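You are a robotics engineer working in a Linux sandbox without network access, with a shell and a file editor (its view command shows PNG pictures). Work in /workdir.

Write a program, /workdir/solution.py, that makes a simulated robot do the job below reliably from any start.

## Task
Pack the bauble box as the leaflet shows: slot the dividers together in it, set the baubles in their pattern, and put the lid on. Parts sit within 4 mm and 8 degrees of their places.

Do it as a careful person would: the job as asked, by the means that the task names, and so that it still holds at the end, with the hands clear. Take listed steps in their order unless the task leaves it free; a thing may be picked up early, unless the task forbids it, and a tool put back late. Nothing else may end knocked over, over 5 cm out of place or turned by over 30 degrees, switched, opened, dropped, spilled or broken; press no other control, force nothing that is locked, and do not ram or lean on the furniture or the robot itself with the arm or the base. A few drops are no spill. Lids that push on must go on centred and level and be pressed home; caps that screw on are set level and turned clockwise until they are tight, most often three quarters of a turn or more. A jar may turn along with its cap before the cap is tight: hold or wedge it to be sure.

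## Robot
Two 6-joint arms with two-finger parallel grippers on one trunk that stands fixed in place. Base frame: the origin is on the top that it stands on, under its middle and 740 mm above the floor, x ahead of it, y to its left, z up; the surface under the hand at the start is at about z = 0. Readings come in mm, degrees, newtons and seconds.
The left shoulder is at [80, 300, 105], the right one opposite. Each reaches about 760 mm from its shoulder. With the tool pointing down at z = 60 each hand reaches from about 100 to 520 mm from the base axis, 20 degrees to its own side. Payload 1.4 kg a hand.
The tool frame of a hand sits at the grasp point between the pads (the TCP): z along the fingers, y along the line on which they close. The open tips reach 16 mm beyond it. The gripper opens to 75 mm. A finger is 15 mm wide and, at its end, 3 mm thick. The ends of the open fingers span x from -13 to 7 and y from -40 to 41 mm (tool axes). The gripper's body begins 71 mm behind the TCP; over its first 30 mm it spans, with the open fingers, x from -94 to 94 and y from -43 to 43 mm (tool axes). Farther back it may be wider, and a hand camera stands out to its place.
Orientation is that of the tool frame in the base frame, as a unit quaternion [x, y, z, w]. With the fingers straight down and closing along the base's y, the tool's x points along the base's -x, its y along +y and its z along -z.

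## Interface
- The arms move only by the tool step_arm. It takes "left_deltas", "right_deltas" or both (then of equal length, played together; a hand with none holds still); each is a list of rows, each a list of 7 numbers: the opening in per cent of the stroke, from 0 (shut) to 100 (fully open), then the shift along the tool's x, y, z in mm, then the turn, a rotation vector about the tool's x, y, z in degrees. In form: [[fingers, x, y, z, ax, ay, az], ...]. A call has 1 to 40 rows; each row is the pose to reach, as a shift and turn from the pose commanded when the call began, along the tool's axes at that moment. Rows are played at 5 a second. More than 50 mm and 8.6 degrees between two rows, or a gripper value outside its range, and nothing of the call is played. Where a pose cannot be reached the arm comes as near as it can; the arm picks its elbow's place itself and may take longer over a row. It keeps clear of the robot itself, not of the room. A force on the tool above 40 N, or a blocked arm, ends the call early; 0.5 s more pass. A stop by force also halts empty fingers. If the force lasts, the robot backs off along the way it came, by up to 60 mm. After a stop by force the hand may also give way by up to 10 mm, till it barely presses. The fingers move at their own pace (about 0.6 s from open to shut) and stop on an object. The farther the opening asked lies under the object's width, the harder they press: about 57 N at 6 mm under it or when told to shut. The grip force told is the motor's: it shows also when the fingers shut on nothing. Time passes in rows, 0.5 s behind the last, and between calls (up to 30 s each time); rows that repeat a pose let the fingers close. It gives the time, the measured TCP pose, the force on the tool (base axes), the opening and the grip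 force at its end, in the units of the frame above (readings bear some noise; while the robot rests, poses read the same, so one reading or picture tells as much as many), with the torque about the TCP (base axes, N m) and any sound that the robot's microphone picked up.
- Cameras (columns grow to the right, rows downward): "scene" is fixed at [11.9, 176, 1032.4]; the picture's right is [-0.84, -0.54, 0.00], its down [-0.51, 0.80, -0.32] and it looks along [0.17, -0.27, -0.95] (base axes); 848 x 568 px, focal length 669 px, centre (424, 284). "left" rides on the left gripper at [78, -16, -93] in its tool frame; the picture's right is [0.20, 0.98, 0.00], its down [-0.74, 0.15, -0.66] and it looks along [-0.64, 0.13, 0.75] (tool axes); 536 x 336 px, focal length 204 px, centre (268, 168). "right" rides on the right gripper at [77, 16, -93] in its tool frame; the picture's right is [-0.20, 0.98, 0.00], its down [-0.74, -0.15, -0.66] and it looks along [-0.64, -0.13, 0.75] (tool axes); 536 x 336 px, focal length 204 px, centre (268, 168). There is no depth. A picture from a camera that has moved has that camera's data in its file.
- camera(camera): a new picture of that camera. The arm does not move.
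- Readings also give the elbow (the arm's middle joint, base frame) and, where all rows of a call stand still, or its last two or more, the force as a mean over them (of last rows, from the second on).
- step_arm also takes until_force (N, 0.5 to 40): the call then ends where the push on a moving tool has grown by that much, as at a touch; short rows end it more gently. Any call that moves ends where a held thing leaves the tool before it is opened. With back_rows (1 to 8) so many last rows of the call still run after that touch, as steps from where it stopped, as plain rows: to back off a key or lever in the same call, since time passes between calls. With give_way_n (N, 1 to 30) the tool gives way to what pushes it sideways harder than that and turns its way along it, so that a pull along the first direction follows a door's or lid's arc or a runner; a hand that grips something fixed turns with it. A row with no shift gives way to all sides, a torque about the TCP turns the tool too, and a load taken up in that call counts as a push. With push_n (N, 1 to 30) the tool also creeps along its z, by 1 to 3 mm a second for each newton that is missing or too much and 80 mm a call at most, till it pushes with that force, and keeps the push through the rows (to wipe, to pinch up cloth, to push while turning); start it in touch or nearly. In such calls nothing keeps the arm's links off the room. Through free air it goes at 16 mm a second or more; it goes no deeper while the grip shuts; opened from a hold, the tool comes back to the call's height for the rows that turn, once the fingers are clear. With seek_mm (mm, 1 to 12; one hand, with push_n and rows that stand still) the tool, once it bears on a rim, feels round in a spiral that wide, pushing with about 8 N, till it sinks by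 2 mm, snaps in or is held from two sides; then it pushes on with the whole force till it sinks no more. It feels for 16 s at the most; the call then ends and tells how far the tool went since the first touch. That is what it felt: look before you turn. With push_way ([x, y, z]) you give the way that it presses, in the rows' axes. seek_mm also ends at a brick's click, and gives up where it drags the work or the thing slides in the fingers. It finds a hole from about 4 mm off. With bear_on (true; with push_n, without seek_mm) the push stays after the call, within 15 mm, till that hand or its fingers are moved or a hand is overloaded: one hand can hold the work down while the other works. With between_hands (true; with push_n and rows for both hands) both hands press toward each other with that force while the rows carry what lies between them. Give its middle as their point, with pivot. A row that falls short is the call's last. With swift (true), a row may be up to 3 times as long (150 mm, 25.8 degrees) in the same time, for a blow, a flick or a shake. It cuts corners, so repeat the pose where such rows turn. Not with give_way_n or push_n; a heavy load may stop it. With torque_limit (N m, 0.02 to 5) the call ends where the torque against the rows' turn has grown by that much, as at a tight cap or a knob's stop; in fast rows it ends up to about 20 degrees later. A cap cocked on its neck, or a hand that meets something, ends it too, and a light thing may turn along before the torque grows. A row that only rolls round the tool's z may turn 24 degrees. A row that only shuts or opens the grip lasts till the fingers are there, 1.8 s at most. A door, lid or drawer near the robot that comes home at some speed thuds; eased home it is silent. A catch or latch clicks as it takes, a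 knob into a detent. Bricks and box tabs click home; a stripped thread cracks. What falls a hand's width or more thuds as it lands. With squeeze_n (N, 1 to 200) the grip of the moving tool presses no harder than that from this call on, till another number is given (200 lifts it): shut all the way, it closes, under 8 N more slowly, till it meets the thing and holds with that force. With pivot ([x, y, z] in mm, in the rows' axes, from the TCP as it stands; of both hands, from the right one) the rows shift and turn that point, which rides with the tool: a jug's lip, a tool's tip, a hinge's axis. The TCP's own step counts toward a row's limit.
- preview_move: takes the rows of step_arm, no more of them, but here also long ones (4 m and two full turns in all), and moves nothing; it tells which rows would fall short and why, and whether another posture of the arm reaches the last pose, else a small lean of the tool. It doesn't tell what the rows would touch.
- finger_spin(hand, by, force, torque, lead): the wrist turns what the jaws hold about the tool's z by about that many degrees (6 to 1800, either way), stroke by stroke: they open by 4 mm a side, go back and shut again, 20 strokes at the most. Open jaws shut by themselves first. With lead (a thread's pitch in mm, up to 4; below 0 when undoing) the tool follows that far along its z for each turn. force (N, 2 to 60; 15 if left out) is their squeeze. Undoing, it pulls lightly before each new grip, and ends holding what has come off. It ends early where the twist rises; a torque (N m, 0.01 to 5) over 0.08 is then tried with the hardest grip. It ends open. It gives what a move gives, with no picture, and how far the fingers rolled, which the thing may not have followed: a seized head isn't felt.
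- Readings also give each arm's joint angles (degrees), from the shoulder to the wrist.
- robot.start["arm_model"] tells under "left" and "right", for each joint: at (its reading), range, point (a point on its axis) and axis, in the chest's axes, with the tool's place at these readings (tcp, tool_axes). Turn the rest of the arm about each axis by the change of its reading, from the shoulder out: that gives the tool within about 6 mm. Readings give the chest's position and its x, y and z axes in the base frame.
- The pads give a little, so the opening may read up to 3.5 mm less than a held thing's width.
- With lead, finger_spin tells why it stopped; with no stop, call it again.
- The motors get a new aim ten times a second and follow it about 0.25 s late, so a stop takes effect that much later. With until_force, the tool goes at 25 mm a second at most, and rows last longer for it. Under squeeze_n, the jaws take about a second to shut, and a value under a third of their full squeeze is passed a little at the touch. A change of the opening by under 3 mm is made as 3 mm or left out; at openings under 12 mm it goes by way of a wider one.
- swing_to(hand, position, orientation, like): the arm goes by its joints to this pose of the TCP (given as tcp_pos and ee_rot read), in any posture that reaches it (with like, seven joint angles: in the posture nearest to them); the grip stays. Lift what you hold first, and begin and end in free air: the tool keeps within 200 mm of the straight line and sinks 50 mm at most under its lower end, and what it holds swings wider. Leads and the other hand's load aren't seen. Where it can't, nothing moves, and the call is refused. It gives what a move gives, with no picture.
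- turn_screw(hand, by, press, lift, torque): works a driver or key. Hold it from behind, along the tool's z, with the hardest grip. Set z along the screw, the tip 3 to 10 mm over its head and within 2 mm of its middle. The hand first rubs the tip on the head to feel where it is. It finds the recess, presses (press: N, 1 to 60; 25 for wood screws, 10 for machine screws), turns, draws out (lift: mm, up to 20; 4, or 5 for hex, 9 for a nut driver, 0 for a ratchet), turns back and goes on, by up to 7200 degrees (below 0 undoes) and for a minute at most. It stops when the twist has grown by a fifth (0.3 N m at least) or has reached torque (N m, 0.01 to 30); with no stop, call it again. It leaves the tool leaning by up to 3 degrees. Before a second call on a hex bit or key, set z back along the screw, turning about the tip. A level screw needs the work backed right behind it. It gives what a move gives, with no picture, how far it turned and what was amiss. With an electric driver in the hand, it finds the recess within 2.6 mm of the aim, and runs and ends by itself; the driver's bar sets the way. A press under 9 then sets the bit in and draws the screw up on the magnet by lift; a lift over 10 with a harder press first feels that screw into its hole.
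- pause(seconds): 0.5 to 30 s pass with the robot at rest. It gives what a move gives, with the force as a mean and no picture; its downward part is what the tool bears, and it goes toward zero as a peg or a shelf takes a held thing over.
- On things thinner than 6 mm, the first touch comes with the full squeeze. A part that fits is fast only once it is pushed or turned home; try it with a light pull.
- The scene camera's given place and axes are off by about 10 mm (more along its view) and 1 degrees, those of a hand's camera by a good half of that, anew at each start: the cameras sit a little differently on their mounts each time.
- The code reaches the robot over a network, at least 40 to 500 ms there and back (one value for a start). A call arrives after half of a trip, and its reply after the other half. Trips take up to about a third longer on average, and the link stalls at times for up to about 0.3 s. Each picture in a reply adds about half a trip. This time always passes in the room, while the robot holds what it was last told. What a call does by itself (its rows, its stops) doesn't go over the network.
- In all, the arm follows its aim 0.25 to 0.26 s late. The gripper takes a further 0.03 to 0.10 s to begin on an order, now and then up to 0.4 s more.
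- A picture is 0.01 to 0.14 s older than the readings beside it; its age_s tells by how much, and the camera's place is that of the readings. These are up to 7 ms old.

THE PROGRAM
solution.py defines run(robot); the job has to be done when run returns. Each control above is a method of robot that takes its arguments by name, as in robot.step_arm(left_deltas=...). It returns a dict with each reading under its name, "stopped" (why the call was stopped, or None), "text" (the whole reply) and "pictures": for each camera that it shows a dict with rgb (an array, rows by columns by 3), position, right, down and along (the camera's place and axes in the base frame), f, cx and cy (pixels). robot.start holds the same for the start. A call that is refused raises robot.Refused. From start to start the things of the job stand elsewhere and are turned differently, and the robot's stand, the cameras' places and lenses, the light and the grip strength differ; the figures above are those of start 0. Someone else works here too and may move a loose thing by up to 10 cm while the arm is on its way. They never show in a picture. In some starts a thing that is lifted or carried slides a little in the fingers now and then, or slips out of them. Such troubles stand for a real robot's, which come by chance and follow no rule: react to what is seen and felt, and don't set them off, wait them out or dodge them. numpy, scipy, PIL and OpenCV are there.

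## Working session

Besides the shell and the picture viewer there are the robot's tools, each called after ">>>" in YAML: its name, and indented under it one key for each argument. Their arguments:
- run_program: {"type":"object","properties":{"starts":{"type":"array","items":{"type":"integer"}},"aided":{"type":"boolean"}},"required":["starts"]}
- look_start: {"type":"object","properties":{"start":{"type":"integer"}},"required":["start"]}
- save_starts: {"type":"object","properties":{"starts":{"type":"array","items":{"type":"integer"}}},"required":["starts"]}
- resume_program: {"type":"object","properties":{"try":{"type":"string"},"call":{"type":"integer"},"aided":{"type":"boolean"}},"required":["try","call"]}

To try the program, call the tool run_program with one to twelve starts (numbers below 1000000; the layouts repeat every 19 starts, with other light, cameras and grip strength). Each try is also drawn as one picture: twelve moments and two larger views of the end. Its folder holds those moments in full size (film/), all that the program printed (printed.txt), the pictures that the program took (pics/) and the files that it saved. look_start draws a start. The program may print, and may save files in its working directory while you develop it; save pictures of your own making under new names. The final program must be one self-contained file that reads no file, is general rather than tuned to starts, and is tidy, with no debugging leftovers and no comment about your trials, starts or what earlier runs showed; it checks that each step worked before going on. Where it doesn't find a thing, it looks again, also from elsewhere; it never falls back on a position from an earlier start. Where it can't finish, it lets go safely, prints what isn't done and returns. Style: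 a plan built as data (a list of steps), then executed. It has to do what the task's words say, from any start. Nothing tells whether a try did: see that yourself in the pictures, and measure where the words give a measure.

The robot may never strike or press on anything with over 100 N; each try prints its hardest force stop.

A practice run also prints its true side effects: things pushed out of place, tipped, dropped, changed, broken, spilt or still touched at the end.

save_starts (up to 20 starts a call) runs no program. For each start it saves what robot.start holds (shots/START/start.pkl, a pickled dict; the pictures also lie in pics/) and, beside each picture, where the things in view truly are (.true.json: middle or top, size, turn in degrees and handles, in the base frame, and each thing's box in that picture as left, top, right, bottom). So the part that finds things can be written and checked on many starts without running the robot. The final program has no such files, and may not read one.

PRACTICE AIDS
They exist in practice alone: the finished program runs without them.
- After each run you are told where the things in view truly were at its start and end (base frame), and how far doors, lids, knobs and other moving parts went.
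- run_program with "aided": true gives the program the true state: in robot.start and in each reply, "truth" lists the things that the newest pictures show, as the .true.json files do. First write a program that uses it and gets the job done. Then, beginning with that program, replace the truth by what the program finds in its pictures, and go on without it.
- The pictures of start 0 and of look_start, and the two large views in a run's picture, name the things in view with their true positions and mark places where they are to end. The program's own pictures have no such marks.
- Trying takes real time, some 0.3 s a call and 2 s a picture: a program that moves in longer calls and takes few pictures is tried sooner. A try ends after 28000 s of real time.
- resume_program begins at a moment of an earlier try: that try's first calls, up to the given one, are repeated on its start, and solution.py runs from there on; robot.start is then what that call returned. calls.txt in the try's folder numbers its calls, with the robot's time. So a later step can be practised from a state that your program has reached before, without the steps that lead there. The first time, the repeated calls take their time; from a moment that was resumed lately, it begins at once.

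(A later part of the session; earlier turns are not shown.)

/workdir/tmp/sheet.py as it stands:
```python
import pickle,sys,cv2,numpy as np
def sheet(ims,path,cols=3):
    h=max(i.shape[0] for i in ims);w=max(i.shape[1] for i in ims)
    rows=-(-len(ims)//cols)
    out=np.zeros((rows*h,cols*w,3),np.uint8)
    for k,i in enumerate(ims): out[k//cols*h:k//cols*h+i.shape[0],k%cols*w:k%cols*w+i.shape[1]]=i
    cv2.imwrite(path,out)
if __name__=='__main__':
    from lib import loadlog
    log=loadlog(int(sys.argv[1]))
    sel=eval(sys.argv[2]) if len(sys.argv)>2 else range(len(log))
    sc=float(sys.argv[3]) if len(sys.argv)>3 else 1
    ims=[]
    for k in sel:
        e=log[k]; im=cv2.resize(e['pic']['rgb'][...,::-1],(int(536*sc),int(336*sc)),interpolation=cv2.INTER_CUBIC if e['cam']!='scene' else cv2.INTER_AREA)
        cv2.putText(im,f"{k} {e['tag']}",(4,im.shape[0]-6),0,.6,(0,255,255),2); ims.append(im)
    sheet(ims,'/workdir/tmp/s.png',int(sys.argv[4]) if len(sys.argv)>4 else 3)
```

```bash
cd /workdir && cat src/bauble.py src/divider.py src/lid.py src/box.py
```

```text
BALL, CAP_MIDDLE, CAP_RIMS = 18.0, 21.5, ((23.5, 4.5, 2.4), (18.0, 5.0, 1.6))
ON_TABLE, IN_DIMPLE, IN_BOX = 18.0, 30.0, 22.0
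LOOKS = {"silver": 18.8, "gold": 18.5, "red": 18.3}


class Sphere:
    """A ball's outline fitted in a picture. Its centre comes from the outline's size, weighed against a known height."""

    def __init__(self, view, guess, colour, reach=0.4, height=None, hidden=None):
        self.view, self.colour, radius = view, colour, LOOKS[colour]
        seen = apply(inverse(view.pose), guess)
        way, size = unit(seen), radius / np.sqrt(max(seen @ seen - radius ** 2, 1.0))
        ring = rz(np.arange(0.0, 360.0, 6.0))[:, :2, 0]
        for span in (reach, 0.12):
            axes = turn_onto(way)
            pixel = way[2] ** 1.5 / (view.f * size)
            span = max(span, 2.5 * pixel)
            steps = np.linspace(1 - span, 1 + span, 2 * int(span / max(0.5 * pixel, 0.012)) + 1)
            strength, sight = self.edges(axes, size, ring, steps, pixel)
            if hidden is not None:
                sight = sight & ~hidden(guess + (radius + 0.5) * ring @ (view.pose[:3, :3] @ axes).T[:2])
                strength = strength * sight[:, None]
            shift, grown, on_edge = self.circle(strength, ring, steps, span, pixel)
            way, size = unit(axes @ np.r_[size * shift, 1.0]), size * grown
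        self.sight, self.support = sight.mean(), on_edge.sum() / max(sight.sum(), 1)
        self.ray, distance = view.pose[:3, :3] @ way, radius * np.sqrt(1 + size ** -2.0)
        self.doubt = distance * np.hypot(0.25 * pixel, 0.006) / max(self.sight * self.support, 0.1)
        self.free = view.pose[:3, 3] + distance * self.ray
        self.centre = self.free if height is None else self.at_height(height)
        inner = np.c_[size * np.vstack([0.45 * ring, 0.75 * ring]), np.ones(2 * len(ring))]
        pixels = view.pixels(inner @ turn_onto(way).T)
        clear = view.clear(pixels)
        self.filled = sample(view.shade(colour), pixels)[clear].sum() / max(clear.sum(), 30)

    def edges(self, axes, size, ring, steps, pixel):
        """Strength of the outline along each spoke, and which spokes are in sight."""
        def spots(radii):
            flat = size * ring[:, None, :] * radii[None, :, None]
            return self.view.pixels(np.concatenate([flat, np.ones_like(flat[..., :1])], axis=2) @ axes.T)

        view, inner, outer = self.view, spots(steps - 0.8 * pixel), spots(steps + 0.8 * pixel)
        change = (sample(view.soft, outer) - sample(view.soft, inner)) / view.level
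        mirror = self.colour == "silver"
        strength = np.linalg.norm(change - (0.2 if mirror else 0.7) * change.mean(axis=2, keepdims=True), axis=2)
        shade = view.shade(self.colour)
        within, beyond = sample(shade, spots(steps - 2.5 * pixel)), sample(shade, spots(steps + 2.5 * pixel))
        strength *= 1.0 - 0.7 * beyond if mirror else (1.0 + within - beyond) * (0.3 + 0.7 * np.minimum(2 * within, 1.0))
        sight = view.clear(outer)
        return strength * sight, sight[:, len(steps) // 2]

    @staticmethod
    def circle(strength, ring, steps, span, pixel):
        """The circle that runs along most edges: its shift and size, and the spokes that bear it out."""
        index, pitch = np.arange(len(ring)), steps[1] - steps[0]
        tries = grid(*[np.linspace(-0.75, 0.75, 11) * span] * 2, np.linspace(-0.4, 0.4, 7) * span).T
        basis = np.c_[ring, np.ones(len(ring))]
        width = 2 * int(0.075 * span / pitch) + 1
        votes = cv2.dilate(np.minimum(strength, 0.2).astype(np.float32), np.ones((1, width), np.uint8))
        spots = np.rint((tries @ basis.T + span) / pitch).astype(int)
        total = (votes[index, np.clip(spots, 0, len(steps) - 1)] * (spots >= 0) * (spots < len(steps))).sum(axis=1)
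        best = tries[np.argmax(total * (1 - 0.1 * np.sum(tries ** 2, axis=1) / span ** 2))]
        for window in (max(0.2 * span, 1.5 * pixel), 1.5 * pixel, 1.2 * pixel):
            near = np.abs(steps - 1 - (basis @ best)[:, None]) <= window + pitch
            peak = np.clip(np.argmax(strength * near, axis=1), 1, len(steps) - 2)
            before, top, after = (strength[index, peak + k] for k in (-1, 0, 1))
            found = steps[peak] - 1 + 0.5 * pitch * np.clip((after - before) / (2 * top - before - after + 1e-6), -1, 1)
            good = (top > 0.04) & (top >= before) & (top >= after)
            for _ in range(3):
                weight = good * np.minimum(top, 0.2) / (1 + ((found - basis @ best) / (0.5 * window)) ** 2) ** 2
                best = best + np.linalg.solve(basis.T @ (basis * weight[:, None]) + 0.01 * np.eye(3),
                                              basis.T @ (weight * (found - basis @ best)))
        return best[:2], 1 + best[2], good & (np.abs(found - basis @ best) < max(0.7 * pixel, 0.025))

    def at_height(self, z, doubt=1.0):
        along = (z - self.free[2]) / min(self.ray[2], -0.05)
        return self.free + self.ray * along * self.doubt ** 2 / (self.doubt ** 2 + (doubt / self.ray[2]) ** 2)

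    def sound(self, low=ON_TABLE, high=IN_DIMPLE):
        """Whether this looks like a bauble that rests between these heights."""
        slack = 4.0 + 3.0 * self.doubt * abs(self.ray[2])
        return (self.sight > 0.45 and self.support > 0.55 and self.filled > 0.5 and self.doubt < 25.0
                and low - slack < self.free[2] < high + slack)


def find_spheres(view, colour, allowed=None):
    """All baubles of a colour in a picture, within the allowed cells of the map."""
    laid, sight = view.from_above(view.shade(colour), 24.0)
    distance = CELL * np.hypot(*np.meshgrid(*[np.arange(-12, 13)] * 2))
    disc, ring = np.float32(distance < 15), np.float32(np.abs(distance - 31) < 4)
    score = cv2.filter2D(laid, -1, disc / disc.sum() - 0.7 * ring / ring.sum())
    score, found = score if allowed is None else score * allowed, []
    for _ in range(16):
        cell = np.unravel_index(np.argmax(score), score.shape)
        if score[cell] < 0.38:
            break
        score[np.linalg.norm(MAP - MAP[cell], axis=2) < 22] = 0.0
        sphere = Sphere(view, np.r_[MAP[cell], 24.0], colour)
        if sphere.sound() and all(angle_between(sphere.ray, other.ray) > 1.5 for other in found):
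            found.append(sphere)
    return found


def cap_axes(count=6000):
    """Evenly spread ways that the cap of a resting bauble can point."""
    z = np.linspace(1.0, -0.58, count)
    return rz(137.508 * np.arange(count))[:, :, 0] * np.sqrt(1 - z ** 2)[:, None] + z[:, None] * UP


CAP_AXES = cap_axes()


def blurred(image, width):
    return cv2.GaussianBlur(np.float32(image), (0, 0), width)


def fine_detail(light, where):
    """How much sharp detail that runs in no one direction lies around each pixel; highlights and edges have little."""
    sharp = blurred(light, 1.0)
    for _ in range(2):
        sharp = sharp - blurred(sharp, 1.7)
    down, right = np.gradient(sharp)
    mean, directed = blurred((down ** 2 + right ** 2) * where, 5.0), (down + 1j * right) ** 2 * where
    return np.sqrt(np.maximum(mean - 1.1 * np.hypot(blurred(directed.real, 5.0), blurred(directed.imag, 5.0)), 0.0))


def cap_evidence(sphere, reach=34.0):
    """How much the picture speaks for a cap at each of CAP_AXES: by its colour or detail, and by its two rims."""
    view, seen = sphere.view, apply(inverse(sphere.view.pose), sphere.centre)
    distance, axes = np.linalg.norm(seen), turn_onto(seen)
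    spots = np.stack(np.meshgrid(*[np.arange(-34.0, 34.1, 0.5)] * 2), axis=2)
    pixels = view.pixels(np.dstack([spots, np.full(spots.shape[:2], distance)]) @ axes.T)
    sight = cv2.erode(np.float32(view.clear(pixels)), np.ones((7, 7), np.uint8)) * (np.linalg.norm(spots, axis=2) < reach)
    beyond = np.linalg.norm(spots, axis=2) - LOOKS[sphere.colour]
    yellow, warm = -sample(view.blue, pixels), sample(view.warm, pixels)
    light, golden = np.log(sample(view.grey, pixels) + 20.0), ramp(-warm, -0.8, -0.55) * ramp(warm, -0.2, -0.05)
    if sphere.colour == "gold":
        detail = fine_detail(light, sight * ramp(yellow, 0.25, 0.45) * golden)
        front = 1.3 * (detail / max(detail[beyond < 7.0].max(), 0.007)) ** 2 - 0.3 * blurred(sight, 6.0)
        back = front * ramp(beyond, -3.0, 1.0)
    else:
        inner = ramp(yellow, *((0.15, 0.35) if sphere.colour == "red" else (0.25, 0.5))) * golden
        ground = np.percentile(yellow[np.abs(beyond - 10.0) < 3.0], 70)
        outer = ramp(yellow - max(ground, 0.1), 0.1, 0.35) * golden * (beyond > 1.0)
        lone = 1.0 - ramp(cv2.filter2D(np.float32(outer * (beyond > 9.5)), -1, disc(24)), 0.03, 0.12)
        outer = (1.6 * outer * lone - 0.15 * (beyond > 1.0)) * sight
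        front, back = (cv2.filter2D(np.float32(part), -1, disc(12))
                       for part in (outer + (1.7 * inner - 0.6) * sight * (beyond <= 1.0), outer))

    def at(image, points):
        return sample(np.float32(image), (points[..., :2] * distance / (distance + points[..., 2:]) + 34.0) * 2.0)

    ways = CAP_AXES @ view.pose[:3, :3] @ axes
    facing = ramp(-ways[:, 2], -0.25, 0.15)
    evidence = facing * at(front, CAP_MIDDLE * ways) + (1.0 - facing) * at(back, CAP_MIDDLE * ways)
    across = unit(np.cross(ways, [0.0, 1.0, 0.001]))
    ring = rz(np.arange(0.0, 360.0, 18.0))[:, :2, 0] @ np.stack([across, np.cross(ways, across)], axis=1)
    along = np.exp(2j * np.angle(np.cross(ways[:, None], ring) @ [1, 1j, 0]))
    down, right = np.gradient(blurred(light, 0.7) - blurred(light, 3.0))
    runs = (down - 1j * right) ** 2 / (down ** 2 + right ** 2 + 0.02 ** 2) * sight
    rims = sum(weight * (at(blurred(part(runs), 0.8), height * ways[:, None] + radius * ring) * part(along)).mean(axis=1)
               for height, radius, weight in CAP_RIMS for part in (np.real, np.imag))
    return evidence + rims * ramp(-ways[:, 2], 0.3, 0.6) * ramp(evidence, 0.0, 0.4)


def disc(radius):
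    shape = cv2.getStructuringElement(cv2.MORPH_ELLIPSE, (2 * radius + 1,) * 2).astype(np.float32)
    return shape / shape.sum()


def best_axis(evidence):
    top = evidence.max()
    near = CAP_AXES @ CAP_AXES[np.argmax(evidence)] > 0.9
    return unit(np.maximum(evidence - top + 0.1 * max(top, 0.1), 0.0) * near @ CAP_AXES)


DIMPLE = 14.0


def empty_dimple(view, guess):
    """The centre of a bauble in the dimple near the guess, if that is seen and is empty; else None."""
    spots = guess[:2] + np.stack(np.meshgrid(*[np.arange(-30.0, 31.0)] * 2, indexing="ij"), axis=2)
    pixels = view.project(np.dstack([spots, np.full(spots.shape[:2], BOARD_TOP)]))
    light = cv2.GaussianBlur(np.log(sample(view.grey, pixels) + 20.0), (0, 0), 0.8)
    wood = np.float32(sample(view.shade("wood"), pixels) * view.clear(pixels))
    slope = np.gradient(light)[0] + 1j * np.gradient(light)[1]
    doubled = slope ** 2 / (np.abs(slope) ** 2 + 0.012 ** 2)
    offsets = np.arange(-17, 18)[:, None] + 1j * np.arange(-17, 18)
    ring = np.maximum(1.0 - np.abs(np.abs(offsets) - DIMPLE) / 1.8, 0.0)
    ring = ring / ring.sum() * np.exp(2j * np.angle(offsets))
    score = sum(cv2.filter2D(np.float32(part(doubled)), -1, np.float32(part(ring))) for part in (np.real, np.imag))
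    score *= (cv2.filter2D(wood, -1, disc(17)) > 0.8) & (np.linalg.norm(spots - guess[:2], axis=2) < 6)
    return np.r_[spots[score == score.max()][0], IN_DIMPLE] if score.max() > 0.22 else None


def occupant(view, centre, hidden):
    """The colour of the bauble in a cell of the box, if the picture shows one there."""
    pixels = view.project(centre + grid(range(-9, 10, 2), range(-9, 10, 2), (0,)).T)
    sight = view.clear(pixels) & ~hidden(view.on_plane(pixels, BOX_FLOOR + 0.5))
    if sight.mean() < 0.8:
        return None
    for colour in ("red", "gold"):
        if sample(view.shade(colour), pixels)[sight].mean() > 0.5:
            return colour
    steep = angle_between(view.pose[:3, 3] - centre, UP) < 22.0
    return "silver" if steep and np.log(sample(view.top, pixels)[sight] + 10.0).std() > 0.22 else None


DIVIDER_HALF, DIVIDER_HEIGHT, DIVIDER_THICK = 68.5, 40.0, 1.5
BOARD_TOP, GROOVE_FLOOR = 16.0, 6.0


def divider_edges(colour, low):
    """The outline of the face toward the camera, down to the given height, as a function of the pose."""
    def edges(pose):
        eye = inverse(pose)[:3, 3]
        y, found = DIVIDER_THICK * np.sign(eye[1]), []
        whole = [(-DIVIDER_HALF + 3, DIVIDER_HALF - 3)]
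        parts = [(-DIVIDER_HALF + 3, -LANE - 5), (-LANE + 5, LANE - 5), (LANE + 5, DIVIDER_HALF - 3)]
        for side in (-1, 1):
            ends = [[side * DIVIDER_HALF, y, z] for z in (low + 3.5, DIVIDER_HEIGHT - 2)]
            found.append(Edge(*ends, [side, 0, 0], colour, -1, spacing=1.5))
        for z, out, spans in ((DIVIDER_HEIGHT, 1, parts if colour == "red" else whole),
                              (low, -1, whole if colour == "red" else parts)):
            found += [Edge([a, y, z], [b, y, z], [0, 0, out], colour, -1) for a, b in spans]
        return found

    return edges


def fit_standing_divider(view, guess, colour, reaches=(8, 4, 2), spread=12.0):
    """A divider that stands in its groove near the guess, or None."""
    fit = Fit(view, inverse(view.pose) @ guess, divider_edges(colour, BOARD_TOP - GROOVE_FLOOR),
              [1.0, 0.4, spread / 2, spread, spread, 1.0], reaches, view.covered())
    upright = angle_between(fit.place[:3, 2], UP) < 6 and abs(fit.place[2, 3] - GROOVE_FLOOR) < 4
    return fit if upright and fit.support > 0.5 and fit.hits.sum() > 25 and fit.hits[:2].max() >= 2 else None


def find_dividers(view, colour, allowed):
    """All standing dividers of a colour that show most of a face, with at least one end."""
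    (low, low_sight), (high, high_sight) = (view.from_above(view.shade(colour), z) for z in (21.0, 41.0))
    ridge = np.prod([cv2.dilate(part, np.ones((2, 2), np.uint8)) for part in (low, high)], axis=0) * allowed
    if (ridge > 0.3).sum() < 20:
        return []
    window = tuple(slice(max(cells.min() - 20, 0), cells.max() + 21) for cells in np.nonzero(ridge > 0.3))
    evidence = np.float32((ridge - 0.3) * low_sight * high_sight)[window]
    spots = CELL * np.stack(np.meshgrid(*[np.arange(-28, 29)] * 2, indexing="ij"), axis=2)
    yaws, scores, places = np.arange(0.0, 180.0, 3.0), [], MAP[window]
    for yaw in yaws:
        along, across = np.moveaxis(np.abs(spots @ rz(yaw)[:2, :2]), 2, 0)
        line = np.maximum(1 - across / CELL, 0.0) * ((along < DIVIDER_HALF) * 2.0 - (along < DIVIDER_HALF + 15))
        line = np.float32(line / line[line > 0].sum())
        scores.append(cv2.filter2D(evidence, -1, line, borderType=cv2.BORDER_CONSTANT))
    best, turns, found = np.max(scores, axis=0), np.argmax(scores, axis=0), []
    for _ in range(5):
        cell = np.unravel_index(np.argmax(best), best.shape)
        if best[cell] < 0.25:
            break
        guess = flat_pose(*places[cell], GROOVE_FLOOR, yaws[turns[cell]])
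        best[(np.abs((places - places[cell]) @ guess[:2, :2]) < [110, 20]).all(axis=2)] = 0.0
        fit = fit_standing_divider(view, guess, colour)
        if fit is not None and fit.support > 0.75 and fit.hits[:2].max() >= 4 and (fit.hits >= fit.looked / 3).all():
            found.append(fit)
    return found


def fit_held_divider(view, in_hand, colour, spread, reaches=(6, 3, 2)):
    """The held divider in the tool frame, starting from where it was, or None if it isn't seen there."""
    to_camera = inverse(view.pose) @ view.tool
    fit = Fit(view, to_camera @ in_hand, divider_edges(colour, 0.0), spread, reaches, view.covered())
    return (inverse(to_camera) @ fit.pose, fit) if fit.support > 0.45 and fit.hits[:2].max() >= 2 else (None, fit)


LID_HALF, LID_WINDOW, LID_TOP, RIBBON = 75.5, 61.5, 19.0, 5.0
KNOB, KNOB_HEIGHT, LID_SEAT = 12.0, 30.0, 37.0


def lid_edges(pose):
    """The lid's outline, its window and its ribbon, as the camera has them."""
    edges = []
    for turn in map(rz, (0, 90, 180, 270)):
        eye = inverse(pose)[:3, 3] @ turn
        low = 0.0 if eye[0] > LID_HALF else LID_TOP
        deep = LID_TOP if eye[0] > LID_WINDOW else LID_TOP - 2.0
        for side in (-1, 1):
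            for x, z, end, out in ((LID_HALF, low, 71, 1), (LID_WINDOW, deep, 55, -1)):
                a, b, way = np.array([[x, side * 10, z], [x, side * end, z], [out, 0, 0]]) @ turn.T
                edges.append(Edge(a, b, way, "pink", 1))
            a, b, way = np.array([[28, side * RIBBON, LID_TOP], [72, side * RIBBON, LID_TOP], [0, side, 0]]) @ turn.T
            edges.append(Edge(a, b, way, "red", -1, 0.5))
    return edges


def fit_lid(view, guess, spread=(6, 6, 10, 20, 20, 10), reaches=(12, 6, 3, 2)):
    """The lid near a guess, or None."""
    fit = Fit(view, inverse(view.pose) @ guess, lid_edges, spread, reaches, view.covered())
    sides = fit.hits.reshape(4, 2, 3)[:, :, :2].sum(axis=(1, 2)) >= 10
    return fit if fit.support > 0.55 and fit.hits.sum() > 90 and sides.sum() >= 3 else None


def find_lid(view):
    """Searches the whole picture for the lid."""
    fits = [fit_lid(view, moved(square, -LID_TOP * UP))
            for z in (BOARD_TOP + LID_TOP, 60.0) for square in find_squares(view, view.shade("pink"), z, LID_HALF, 14.0, 2)]
    fits = [fit for fit in fits if fit is not None and -8 < fit.place[2, 3] < 70 and fit.place[2, 2] > 0.85]
    return max(fits, key=lambda fit: fit.hits.sum(), default=None)


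BOX_HALF, BOX_INNER, BOX_HEIGHT, BOX_FLOOR = 72.0, 69.0, 54.0, 4.0
LANE = 23.5


def top_edges(middle, height, weight):
    """Both edges of the pale tops of four walls that stand so far from the box's middle."""
    edges = []
    for turn in (0, 90, 180, 270):
        for out in (1, -1):
            x = middle + 1.5 * out
            edges.append(Edge(*np.array([[x, -66, height], [x, 66, height], [out, 0, 0]]) @ rz(turn).T, "pale", 1, weight))
    return edges


def wall_blocks():
    blocks = []
    for side in (-1, 1):
        low, high = sorted((side * BOX_INNER, side * BOX_HALF))
        blocks += [[[low, -BOX_HALF, 0], [high, BOX_HALF, BOX_HEIGHT]],
                   [[-BOX_HALF, low, 0], [BOX_HALF, high, BOX_HEIGHT]]]
    return blocks


def find_squares(view, image, z, half, band, count=3):
    """Likely poses of a level square whose border is bright in the image, best first."""
    laid, sight = view.from_above(image, z)
    laid, sight = (cv2.resize(part, None, fx=0.5, fy=0.5, interpolation=cv2.INTER_AREA) for part in (laid, sight))
    reach = int((half + band) * 0.72 / CELL) + 1
    spots = 2 * CELL * np.stack(np.meshgrid(*[np.arange(-reach, reach + 1)] * 2, indexing="ij"), axis=2)
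    yaws, scores = np.arange(0.0, 90.0, 7.5), []
    for yaw in yaws:
        beyond = np.abs(spots @ rz(yaw)[:2, :2]).max(axis=2) - half
        means = []
        for ring in (np.abs(beyond + band / 2 + 1) < band / 2, np.abs(beyond - band / 2 - 3) < band / 2):
            ring = ring.astype(np.float32) / ring.sum()
            means.append([cv2.filter2D(part, -1, ring, borderType=cv2.BORDER_CONSTANT) for part in (laid, sight)])
        (inner, inner_sight), (outer, outer_sight) = means
        scores.append((inner / (inner_sight + 0.02) - outer / (outer_sight + 0.02))
                      * np.sqrt(np.maximum(np.minimum(inner_sight, outer_sight), 0.0)))
    scores, found = np.array(scores), []
    for _ in range(count):
        turn, row, column = np.unravel_index(np.argmax(scores), scores.shape)
        if scores[turn, row, column] < 0.15:
            break
        found.append(flat_pose(*(MAP[0, 0] + CELL * (2 * np.array([row, column]) + 0.5)), z, yaws[turn]))
        scores[:, max(row - 5, 0):row + 6, max(column - 5, 0):column + 6] = 0.0
    return found


def fit_box(view, guess, rough, reaches, divided=False):
    """The box near a guess, or None. A rough view's own pose is not yet calibrated."""
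    edges = top_edges(BOX_HALF - 1.5, BOX_HEIGHT, 1.0) + (top_edges(LANE, BOX_FLOOR + DIVIDER_HEIGHT, 0.5) if divided else [])
    spread = [6, 6, 10, 30, 30, 20] if rough else [0.4, 0.4, 10, 30, 30, 1.2]
    fit = Fit(view, inverse(view.pose) @ guess, edges, spread, reaches, view.covered(), wall_blocks() if divided else ())
    sides = fit.hits.reshape(-1, 4, 2).sum(axis=2) >= 10
    if fit.support < (0.65 if rough else 0.55 if divided else 0.45) or fit.hits.sum() < 70:
        return None
    if sides[0].sum() < (3 if rough else 1) or not sides[:, 0::2].any() or not sides[:, 1::2].any():
        return None
    level = angle_between(fit.place[:3, 2], UP) < (12 if rough else 2.5)
    return fit if level and abs(fit.place[2, 3]) < (45 if rough else 6) else None


def find_box(view, rough=False):
    """Searches the whole picture for the box."""
    inside = np.minimum(view.shade("plain") + 0.6 * (view.shade("red") + view.shade("green") + view.shade("gold")), 1)
    fits = []
    for rise in (0, -22, 22) if rough else (0,):
        for square in find_squares(view, inside, BOX_HEIGHT + rise, BOX_HALF, 14.0):
            fits.append(fit_box(view, moved(square, -BOX_HEIGHT * UP), rough, (18, 8, 3, 2)))
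            if fits[-1] is not None and fits[-1].support > 0.7:
                return fits[-1]
    return max((fit for fit in fits if fit is not None), key=lambda fit: fit.hits.sum(), default=None)


def lane_redness(view, place):
    """How red the guides look, if they run across the x of this pose of the box; and how many were in sight."""
    x, lane, side, z = grid((-66.5, 66.5), (-LANE, LANE), (-3.5, 3.5), np.arange(10.0, 40.0, 4.0))
    points = np.c_[x, lane + side, z]
    pixels = view.project(apply(place, points))
    eye = apply(inverse(place), view.pose[:3, 3])
    sight = view.clear(pixels) & ~shadowed(points, eye, wall_blocks())
    return sample(view.shade("red"), pixels)[sight].sum(), sight.sum()
```

```bash
cd /workdir && cat src/calib.py src/tips.py && ls runs && cat tmp/lib.py tmp/ren.sh
```

```text
FINGER_END = np.array([5.7, 1.7, 16.0])


class Errors:
    """How an arm truly stands for its readings; the values may be a stack of guesses."""

    SPREAD = np.r_[[0.8, 1.0, 1.0, 2.5, 2.0, 2.0], [0.5] * 3, [6.0] * 3, 0.4, 0.6, 15.0, 8.0, 6.0, 0.06, 0.25]
    PLAY = 0.17

    def __init__(self, values, motors, given_mount):
        self.values, self.motors = values, motors
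        turn = rx(values[..., 6]) @ ry(values[..., 7]) @ rz(values[..., 8])
        self.mount = frame(given_mount[:3, :3] @ turn, given_mount[:3, 3] + values[..., 9:12])
        turn = rx(values[..., 12]) @ ry(values[..., 13] - 1.1)
        self.stand = frame(turn, motors.base + values[..., 14:17]) @ frame(None, -motors.base)

    def offsets(self, q, slack=0.0):
        """True minus read joint angles: a constant part, the links' flex under their weight and the gears' play."""
        q2, q3, q4, q5 = np.moveaxis(np.radians(q)[..., 1:5], -1, 0)
        tilt, none = np.sin(q2 + q3 + q4), 0.0 * q2
        flex = np.stack([none, 0.4 + 0.32 * np.sin(q2), 0.9 * np.sin(q2 + q3 - 0.25) - 0.5,
                         0.35 * tilt + 0.15 * np.tanh(tilt / 0.1), 0.7 * np.cos(q5), none], axis=-1)
        play = (self.PLAY + self.values[..., 17:18]) * slack * np.eye(6)[0]
        return self.values[..., :6] + (1.0 + self.values[..., 18:19]) * flex + play

    def tool(self, read, slack=0.0):
        return self.stand @ self.motors.tool(read + self.offsets(read, slack))


class Calibration:
    """Least squares for both arms' errors, from their fingertips and from views of the box."""

    COUNT = len(Errors.SPREAD)

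    def __init__(self):
        self.spread = np.tile(Errors.SPREAD, 2)
        self.values, self.prior = np.zeros(2 * self.COUNT), np.zeros(2 * self.COUNT)
        self.sightings, self.cost, self.arms = [], 0.0, []

    def slots(self, arm):
        return np.arange(self.COUNT) + (0 if arm.side == "left" else self.COUNT)

    def enrol(self, arm):
        """Straight ahead of its shoulder, an arm's readings tell the tool's place well."""
        self.arms.append(arm)
        places = [arm.motors.base + offset for offset in ([200, 0, -55], [390, 0, -55], [300, 0, 35])]
        reads = [arm.motors.solve(frame(DOWN, place)) for place in places]

        def misses_of(values):
            errors = arm.errors_for(values)
            return np.hstack([errors.tool(read)[:, :3, 3] - place for read, place in zip(reads, places)]) / 1.6

        self.add(self.slots(arm), misses_of, np.inf)

    def add(self, slots, misses_of, gate):
        """Takes in a sighting, given as a function from values to scaled misses, if it goes with the others."""
        sightings, values = self.sightings + [(slots, misses_of)], self.values.copy()
        for _ in range(4):
            total, pull = np.diag(self.spread ** -2.0), (values - self.prior) / self.spread ** 2
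            cost = (values - self.prior) @ pull
            for where, function in sightings:
                miss = function(values[where] + np.vstack([np.zeros(len(where)), 0.01 * np.eye(len(where))]))
                slope = (miss[1:] - miss[0]) / 0.01
                total[np.ix_(where, where)] += slope @ slope.T
                pull[where] += slope @ miss[0]
                cost += miss[0] @ miss[0]
            step = np.linalg.solve(total, pull)
            values, cost = values - step, cost - step @ pull
            if np.abs(step).max() < 0.3:
                break
        if cost - self.cost > gate:
            return False
        self.sightings, self.values, self.cost, self.covariance = sightings, values, cost, np.linalg.inv(total)
        for arm in self.arms:
            arm.correct(values[self.slots(arm)])
        return True

    def see_tips(self, arm, view):
        """Learns the camera's mount from the fingertips in a picture; gives how many it took."""
        taken, centre, f = 0, view.centre, view.f
        for side in (-1, 1):
            end = (FINGER_END + [0, arm.opening / 2, 0]) * [1, side, 1]
            pixel = find_tip(view, view.pixels(apply(inverse(arm.mount), end)))

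            def misses_of(values, end=end, pixel=pixel):
                seen = apply(inverse(arm.errors_for(values).mount), end)
                return (centre + f * seen[:, :2] / seen[:, 2:] - pixel) / 0.5

            taken += pixel is not None and self.add(self.slots(arm), misses_of, 20.0)
        return taken

    def see_box(self, arm, fit):
        """Learns from a view of the box. A view that doesn't go with the last ones counts as a moved box."""
        back, turn = inverse(fit.pose), fit.pose[:3, :3].T
        carry = np.block([[turn, np.zeros((3, 3))], [np.radians(np.cross(back[:3, 3], turn.T).T), turn]])
        noise = fit.covariance + carry @ np.diag([0.14] * 3 + [0.45] * 3) ** 2 @ carry.T
        scale, read, slack, yaw = np.linalg.inv(np.linalg.cholesky(noise)), arm.read, arm.slack, yaw_of(fit.place)

        def misses_of(values):
            errors = arm.errors_for(values[:, :-3])
            box = frame(rz(yaw + wrap(values[:, -1] - yaw, 90.0)), np.c_[values[:, -3:-1], np.zeros(len(values))])
            change = back @ inverse(errors.tool(read, slack) @ errors.mount) @ box
            turns = np.degrees(change[:, [2, 0, 1], [1, 2, 0]] - change[:, [1, 2, 0], [2, 0, 1]]) / 2
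            return np.c_[turns, change[:, :3, 3]] @ scale.T

        count = len(self.values)
        if count > 2 * self.COUNT and self.add(np.r_[self.slots(arm), count - 3:count], misses_of, 30.0):
            return True
        self.values, self.prior = (np.r_[old, fit.place[:2, 3], yaw] for old in (self.values, self.prior))
        self.spread = np.r_[self.spread, 200.0, 200.0, 40.0]
        if not self.add(np.r_[self.slots(arm), count:count + 3], misses_of, 20.0):
            self.values, self.prior, self.spread = self.values[:count], self.prior[:count], self.spread[:count]
        return False


def find_tip(view, guess):
    """Pixel of the end of the dark finger that lies near the guess, or None."""
    x0, y0 = int(guess[0]) - 45, int(guess[1]) - 45
    patch = cv2.resize(view.grey[y0:y0 + 90, x0:x0 + 90], None, fx=4, fy=4, interpolation=cv2.INTER_CUBIC)
    black = cv2.resize(view.shade("black")[y0:y0 + 90, x0:x0 + 90], None, fx=4, fy=4) > 0.5
    count, labels, stats, _ = cv2.connectedComponentsWithStats(black.astype(np.uint8))
    rooted = [k for k in range(1, count) if stats[k, 1] + stats[k, 3] == len(labels) and stats[k, 1] > 8]
    if not rooted:
        return None
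    finger = labels == max(rooted, key=lambda k: stats[k, 3])
    row = int(np.argmax(finger.any(axis=1)))
    column = int(np.mean(np.nonzero(finger[row])[0]))
    if row < 20 or row > 325 or not 30 < column < 330:
        return None
    near = patch[row - 20:row + 28, column - 28:column + 28]
    behind, dark = near[:8], np.percentile(near[-12:], 10)
    if behind.std() > 0.06 * view.level or behind.mean() < dark + 0.35 * view.level:
        return None
    inside = near < (behind.mean() + dark) / 2
    top = int(np.argmax(inside.any(axis=1)))
    across = np.nonzero(inside[min(top + 6, len(inside) - 1)])[0]
    if not 6 <= len(across) <= 36:
        return None
    return np.array([x0 + (column - 28 + across.mean() + 0.5) / 4 - 0.5, y0 + (row - 20 + top) / 4 - 0.5])
002_start10
003_start16
004_start16
005_start11
006_start10
007_start8
008_start12
009_start12
010_start8
011_start8
012_start8
013_start0
014_start5
015_start5
016_start0
017_start0
018_start0
019_start0
020_start5
021_start3
021_start4
021_start5
021_start6
021_start7
021_start9
2103_l
2104_l
2105_l
2106_l
2107_l
2109_l
720_start3
820_start2
909_start5
910_start13
911_start0
912_start0
913_start5
916_start5
920_start11
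import pickle,json,glob,os,sys
for _f in open('/workdir/src/ORDER').read().split():
    if os.path.exists(f'/workdir/src/{_f}'): exec(compile(open(f'/workdir/src/{_f}').read(),_f,'exec'))
from sheet import sheet
np.set_printoptions(precision=2,suppress=True,linewidth=200)
def start(i): return pickle.load(open(f'/workdir/shots/{i}/start.pkl','rb'))
def truth(i,c='scene'): return json.load(open(f'/workdir/shots/{i}/pics/000_{c}.true.json'))['things']
def loadlog(r,name='log'):
    f=open(glob.glob(f'/workdir/runs/{r:03d}_*/{name}.pkl')[0],'rb'); out=[]
    try:
        while True: out.append(pickle.load(f))
    except (EOFError,pickle.UnpicklingError): pass
    return out[0] if isinstance(out[0],list) else out
def vw(e):
    v=View(e['pic'],e.get('opening') or 75.); v.pose=e['camera']; v.tool=e['tool']; return v
def bgr(v,s=1): return cv2.resize(np.clip(v.rgb[...,::-1],0,255).astype(np.uint8),None,fx=s,fy=s,interpolation=cv2.INTER_CUBIC)
def dots(im,px,s=1,col=(0,255,255),r=1):
    for p in np.reshape(px,(-1,2)):
        if abs(p).max()<3000: cv2.circle(im,(int(round(((p[0]+.5)*s-.5)*16)),int(round(((p[1]+.5)*s-.5)*16))),r*16,col,-1,cv2.LINE_AA,4)
def label(im,t): cv2.putText(im,str(t),(4,im.shape[0]-6),0,.55,(0,255,255),2); return im
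#!/bin/bash
# ./ren.sh 021 : links runs/021_startS as runs/21SS (number 21SS) for loadlog
for d in /workdir/runs/$1_start*; do s=${d##*start}; ln -sfn $d /workdir/runs/$((10#$1))$(printf %02d $((s%100)))_l; done
```

```bash
cd /workdir && for s in 3 4 5 6 7 9; do echo "== $s"; grep -E "pick (None|EXC)" runs/021_start$s/dev.txt | grep bauble | cut -c1-150; done
```

```text
== 3
 246.8 #149 p35   pick None left the silver bauble cost 0 rel 20 open 7.8 [74.1 36.  58.7 65.3 90.7  4.2]
 282.8 #174 p41   pick None right the gold bauble cost 0 rel 26 open 7.6 [ 37.   -3.8 110.4  48.6  88.5  -2.7]
 312.9 #195 p46   pick None right the gold bauble cost 0 rel 20 open 7.8 [ 70.4 -14.3 117.6  56.8  89.8   0.6]
 341.7 #214 p51   pick None right the gold bauble cost 0 rel 20 open 7.6 [ 12.1   2.4 103.1  55.   90.7   2. ]
 376.9 #237 p55   pick EXC left the gold bauble cost 5 rel 40 open 0.0 [ 75.   41.9  70.5  29.9  73.5 -19.2]
 403.9 #253 p59   pick None right the gold bauble cost 4 rel 7 open 35.8 [ 30.7  -5.5 120.6  77.8  89.8   0.7]
 426.6 #271 p63   pick None right the gold bauble cost 2 rel 31 open 8.1 [ 42.8  -0.5 105.4  63.7  96.3  32.4]
 456.8 #293 p68   pick None right the red bauble cost 0 rel 20 open 8.1 [31.8 12.9 91.6 56.  90.4  1.8]
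 489.2 #319 p73   pick None right the red bauble cost 0 rel 21 open 7.6 [ 26.8  -6.  111.2  54.8  88.8  -3.1]
 517.5 #338 p78   pick None right the red bauble cost 1 rel 26 open 7.8 [ 15.  -15.8 120.   50.2  92.    4.5]
 571.2 #372 p86   pick None right the red bauble cost 42 rel 78 open 35.8 [-23.5  36.6  80.8  74.2  51.9  72.9]
 603.1 #391 p90   pick None right the red bauble cost 6 rel 26 open 35.8 [45.6 15.5 96.1 74.1 90.1 -4.4]
 633.5 #413 p94   pick None left the red bauble cost 0 rel 21 open 7.6 [61.2 38.2 55.3 66.4 89.5  1.2]
== 4
 287.5 #143 p32   pick None left the silver bauble cost 0 rel 21 open 7.5 [ 72.7  -1.8 107.   54.6  89.4   3.2]
 325.4 #166 p37   pick None left the gold bauble cost 0 rel 15 open 7.8 [ 64.   -7.5 111.6  61.   89.5   3.8]
 365.8 #191 p42   pick None left the gold bauble cost 1 rel 15 open 7.5 [50.2 20.6 82.  63.3 88.7  0.3]
 402.0 #211 p46   pick EXC left the gold bauble cost 1 rel 30 open 0.0 [54.5 39.5 68.4 41.4 91.2  4.5]
 432.8 #228 p49   pick None right the gold bauble cost 2 rel 31 open 7.8 [ 29.9   1.  108.4  41.1  89.2   0.1]
 482.7 #255 p54   pick None left the gold bauble cost 0 rel 20 open 8.1 [73.9 20.9 81.2 58.1 89.7  4.1]
 539.9 #285 p62   pick None left the red bauble cost 91 rel 105 open 37.5 [22.8 40.2 60.5 79.6 85.8 42.8]
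 593.5 #311 p68   pick None right the red bauble cost 11 rel 55 open 36.3 [42.9 32.3 73.3 77.3 84.4 72.7]
 638.1 #334 p72   pick None left the red bauble cost 1 rel 15 open 8.1 [58.  12.3 91.5 61.4 88.1 -1.8]
 681.1 #360 p77   pick None left the red bauble cost 0 rel 16 open 7.5 [43.8 30.8 67.  68.  89.6  3.9]
 718.6 #382 p82   pick None left the red bauble cost 0 rel 21 open 7.5 [49.5 38.1 55.4 66.4 88.6 -0.1]
 756.5 #403 p87   pick None left the red bauble cost 1 rel 21 open 7.8 [59.9 44.1 44.8 71.2 89.   0.5]
== 5
 292.0 #157 p41   pick None right the silver bauble cost 168 rel 135 open 36.6 [-34.8 -10.9 126.2  77.4  87.8  15. ]
 336.2 #185 p47   pick None right the silver bauble cost 44 rel 71 open 36.9 [ 26.4  17.2 100.3  80.8  79.1  24.3]
 369.9 #207 p51   pick None right the silver bauble cost 4 rel 25 open 36.0 [ 40.4   9.  105.2  71.9  90.5  -9.7]
 411.9 #233 p56   pick None left the silver bauble cost 0 rel 21 open 7.8 [68.8 41.5 49.1 69.1 88.6 -0.7]
 448.9 #256 p61   pick None right the gold bauble cost 0 rel 26 open 7.8 [ 30.2  -9.7 116.8  47.8  89.9   0.2]
 494.6 #285 p66   pick None left the gold bauble cost 1 rel 20 open 7.5 [77.1 47.3 38.8 73.9 88.  -2.2]
 531.9 #307 p71   pick None right the gold bauble cost 0 rel 15 open 8.1 [ 23.5 -19.2 122.   63.1  90.6   3.4]
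 566.9 #329 p76   pick None right the gold bauble cost 0 rel 25 open 7.8 [  3.6  -4.3 112.   48.2  91.6   3.2]
 601.7 #351 p81   pick None right the red bauble cost 1 rel 21 open 7.8 [25.2  7.1 99.9 53.7 91.4  4.9]
 639.8 #377 p86   pick None right the red bauble cost 1 rel 15 open 8.1 [ 18.   -5.6 111.4  60.5  89.4  -2. ]
 673.0 #398 p91   pick None right the red bauble cost 0 rel 15 open 7.8 [14.8  7.4 98.8 60.1 91.2  4.6]
 707.2 #419 p96   pick None right the red bauble cost 1 rel 31 open 7.2 [  5.4 -24.1 127.8  45.9  92.6   4.2]
== 6
 407.8 #217 p42   pick None left the silver bauble cost 0 rel 20 open 7.8 [ 75.8   0.3 104.6  55.5  87.7  -3.8]
 442.3 #238 p48   pick None left the gold bauble cost 0 rel 20 open 7.5 [ 48.3   5.  100.1  55.4  88.9  -1.5]
 480.1 #262 p53   pick None left the gold bauble cost 0 rel 20 open 8.1 [ 70.3 -13.2 116.5  56.6  89.4   0.6]
 513.4 #281 p58   pick None left the gold bauble cost 0 rel 20 open 8.1 [78.3 19.6 82.2 58.1 88.7 -1.3]
 572.3 #311 p65   pick None right the gold bauble cost 25 rel 70 open 35.9 [ -3.6  -1.7 130.7  55.3  50.3  85.1]
 610.1 #330 p69   pick None right the gold bauble cost 3 rel 28 open 35.9 [59.6 27.5 79.7 78.5 89.  -0.4]
 646.9 #349 p73   pick None left the gold bauble cost 0 rel 20 open 8.1 [62.7  9.2 95.3 56.3 90.2  2.7]
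 681.3 #371 p78   pick None left the red bauble cost 0 rel 20 open 8.1 [41.4 15.  88.5 57.3 89.9  1.6]
 721.5 #397 p83   pick None left the red bauble cost 0 rel 21 open 8.1 [54.8 16.6 86.1 57.8 90.8  4.6]
 756.2 #418 p88   pick None left the red bauble cost 0 rel 20 open 7.8 [47.6 25.8 73.6 61.1 88.5 -2. ]
 792.9 #441 p93   pick None left the red bauble cost 0 rel 20 open 7.8 [59.3 29.6 68.2 62.9 88.9 -0.5]
== 7
 234.4 #145 p32   pick None left the silver bauble cost 3 rel 35 open 7.7 [ 77.6  40.2  54.4  52.   76.6 -18.2]
 267.7 #169 p37   pick None left the gold bauble cost 0 rel 20 open 8.1 [58.5 23.  77.1 60.6 88.7 -1.1]
 300.8 #190 p42   pick None right the gold bauble cost 0 rel 20 open 7.9 [ 70.3 -10.8 114.5  56.7  89.9   0.4]
 331.1 #210 p47   pick None right the gold bauble cost 1 rel 26 open 8.1 [ 24.3  -8.3 113.8  49.6  92.2   3.9]
 375.2 #239 p52   pick None left the gold bauble cost 0 rel 20 open 7.7 [82.4 36.5 55.8 67.9 89.9  2.6]
 412.2 #262 p58   pick None right the red bauble cost 5 rel 15 open 35.8 [ 40.7  -0.7 111.5  60.4  79.  -48.3]
 434.4 #278 p62   pick None right the red bauble cost 0 rel 20 open 7.4 [ 51.4 -17.3 119.9  58.   90.8   1.4]
 462.2 #297 p67   pick None right the red bauble cost 0 rel 21 open 7.7 [ 34.1   3.4 101.8  55.5  91.7   4. ]
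 498.1 #322 p71   pick EXC left the red bauble cost 1 rel 30 open 0.0 [65.4 41.2 64.2 43.8 86.9 -3.6]
 520.5 #336 p74   pick None right the red bauble cost 2 rel 36 open 7.8 [ 29.6 -31.  132.1  43.7  90.   -0.5]
 573.6 #368 p81   pick None right the red bauble cost 13 rel 53 open 36.3 [-14.7  27.9  90.1  72.7  57.2  72.5]
 610.5 #391 p85   pick None left the red bauble cost 0 rel 20 open 7.8 [62.7 39.1 52.4 69.2 89.9  2.7]
== 9
 235.4 #141 p32   pick None left the silver bauble cost 0 rel 26 open 7.3 [83.5 41.  50.4 62.9 90.7  3.2]
 269.6 #168 p40   pick None left the gold bauble cost 0 rel 21 open 7.9 [57.4 23.  78.1 59.5 88.6 -2.4]
 296.7 #187 p45   pick None left the gold bauble cost 0 rel 21 open 7.9 [79.8 10.7 93.4 55.4 89.1 -0.3]
 324.8 #207 p50   pick None left the gold bauble cost 0 rel 20 open 7.6 [78.8 28.8 69.  62.4 88.7 -0.9]
 372.6 #235 p57   pick None right the gold bauble cost 32 rel 72 open 36.3 [-16.2  33.6  87.7  73.6  52.   69.2]
 407.5 #257 p62   pick None right the gold bauble cost 5 rel 31 open 36.0 [51.  22.8 86.2 71.9 89.1  0.7]
 436.4 #276 p66   pick None left the gold bauble cost 0 rel 21 open 7.9 [65.3 16.2 86.9 57.2 91.1  5. ]
 465.7 #298 p71   pick None left the red bauble cost 0 rel 20 open 7.6 [50.8 32.1 64.5 64.3 89.6  0.7]
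 495.6 #321 p76   pick None left the red bauble cost 0 rel 21 open 7.9 [61.6 37.8 54.6 67.7 89.8  1.8]
 527.4 #347 p81   pick None left the red bauble cost 1 rel 26 open 7.6 [55.6 41.6 50.1 63.6 91.7  5.3]
 560.1 #371 p86   pick None left the red bauble cost 2 rel 25 open 7.9 [65.1 46.  42.3 64.1 91.6  4.9]
```

```bash
cd /workdir && grep -B9 -A1 "pick EXC" runs/021_start3/dev.txt | grep -v "head pan" | cut -c1-190; echo; grep -v "head pan" runs/021_start4/dev.txt | grep -B7 "pick EXC left the gold" | cut -c1-190; echo;  grep -v "head pan" runs/021_start7/dev.txt | grep -B7 "pick EXC left the red" | cut -c1-190
```

```text
 344.1 #216 p52   over True [41.2 38.  55.  67.4 90.1  1.6]
 346.0 #217 p52       line come_down z 100 miss [-0.6 -0.3 -3.6] [ 0.2  0.4 -0.2] F [-1.2 -1.2 -0.1]
 351.3 #222 p52      down [-0.3 -0.   1.1]
 357.7 #226 p53   sits True (np.float64(6.139848245983857), np.float64(2.2404273563389796)) SLOT| est-true [-1.2 -2.1  0. ] tilt 0/0
 357.7 #226 p53 STEP gold bauble at the third side True
 360.6 #228 p54     refit True [ 137.7 -243.8   17.5] | est-true [-1.3 -1.8 -0.5] tilt 0/0 raw 2 ev 1.94 True 1.0 1.0 1.0
 360.6 #228 p54   inspect the gold bauble True [ 137.7 -243.8   17.5] | est-true [-1.3 -1.8 -0.5] tilt 0/0
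 369.4 #231 p55     refit True [ 138.  -247.2   18.8] | est-true [-1.  -5.2  0.8] tilt 0/0 raw 2 ev 3.17 True 1.0 0.9 1.0
 375.3 #236 p55      down [-0.   0.4  0.7]
 376.9 #237 p55   pick EXC left the gold bauble cost 5 rel 40 open 0.0 [ 75.   41.9  70.5  29.9  73.5 -19.2]
 376.9 #237 p55 PRINT gold bauble at the fourth side: the fingers missed the gold bauble

 375.6 #197 p43      down [-0.1 -0.1  1.2]
 381.7 #201 p44   sits True (np.float64(2.8292309624572707), np.float64(2.430043923421931)) SLOT| est-true [ 0.1 -0.3  0. ] tilt 0/0
 381.7 #201 p44 STEP gold bauble at the second side True
 385.9 #203 p45     refit True [ 361.6 -120.5   30.1] | est-true [-0.4  0.5  0.1] tilt 0/0 raw 3 ev 2.21 True 1.0 1.0 1.0
 385.9 #203 p45   inspect the gold bauble True [ 361.6 -120.5   30.1] | est-true [-0.4  0.5  0.1] tilt 0/0
 391.9 #205 p46     refit True [ 363.3 -121.1   30.1] | est-true [ 1.3 -0.1  0.1] tilt 0/0 raw 2 ev 3.26 True 1.0 0.92 1.0
 400.2 #210 p46      down [ 0.7 -0.8  0.9]
 402.0 #211 p46   pick EXC left the gold bauble cost 1 rel 30 open 0.0 [54.5 39.5 68.4 41.4 91.2  4.5]

 478.2 #309 p69   sits True (np.float64(3.9252043723021672), np.float64(3.5011181836438854)) SLOT| est-true [-0.9  0.6  0. ] tilt 0/0
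 478.2 #309 p69 STEP red bauble in the second corner True
 480.9 #311 p70     refit True [ 291.2 -184.1   30. ] | est-true [-0.8 -0.1  0. ] tilt 0/0 raw 0 ev 2.93 True 1.0 0.93 0.97
 480.9 #311 p70   inspect the red bauble True [ 291.2 -184.1   30. ] | est-true [-0.8 -0.1  0. ] tilt 0/0
 489.2 #314 p71     refit True [ 292.7 -185.6   29.7] | est-true [ 0.7 -1.6 -0.3] tilt 0/0 raw 1 ev 4.08 True 1.0 0.87 0.92
 491.3 #315 p71       line come_down z 77 miss [-1.2  0.3 -7.2] [0.1 0.7 0. ] F [ 3.  -4.7  1.6]
 496.8 #321 p71      down [ 1.2 -1.5  1.1]
 498.1 #322 p71   pick EXC left the red bauble cost 1 rel 30 open 0.0 [65.4 41.2 64.2 43.8 86.9 -3.6]
```

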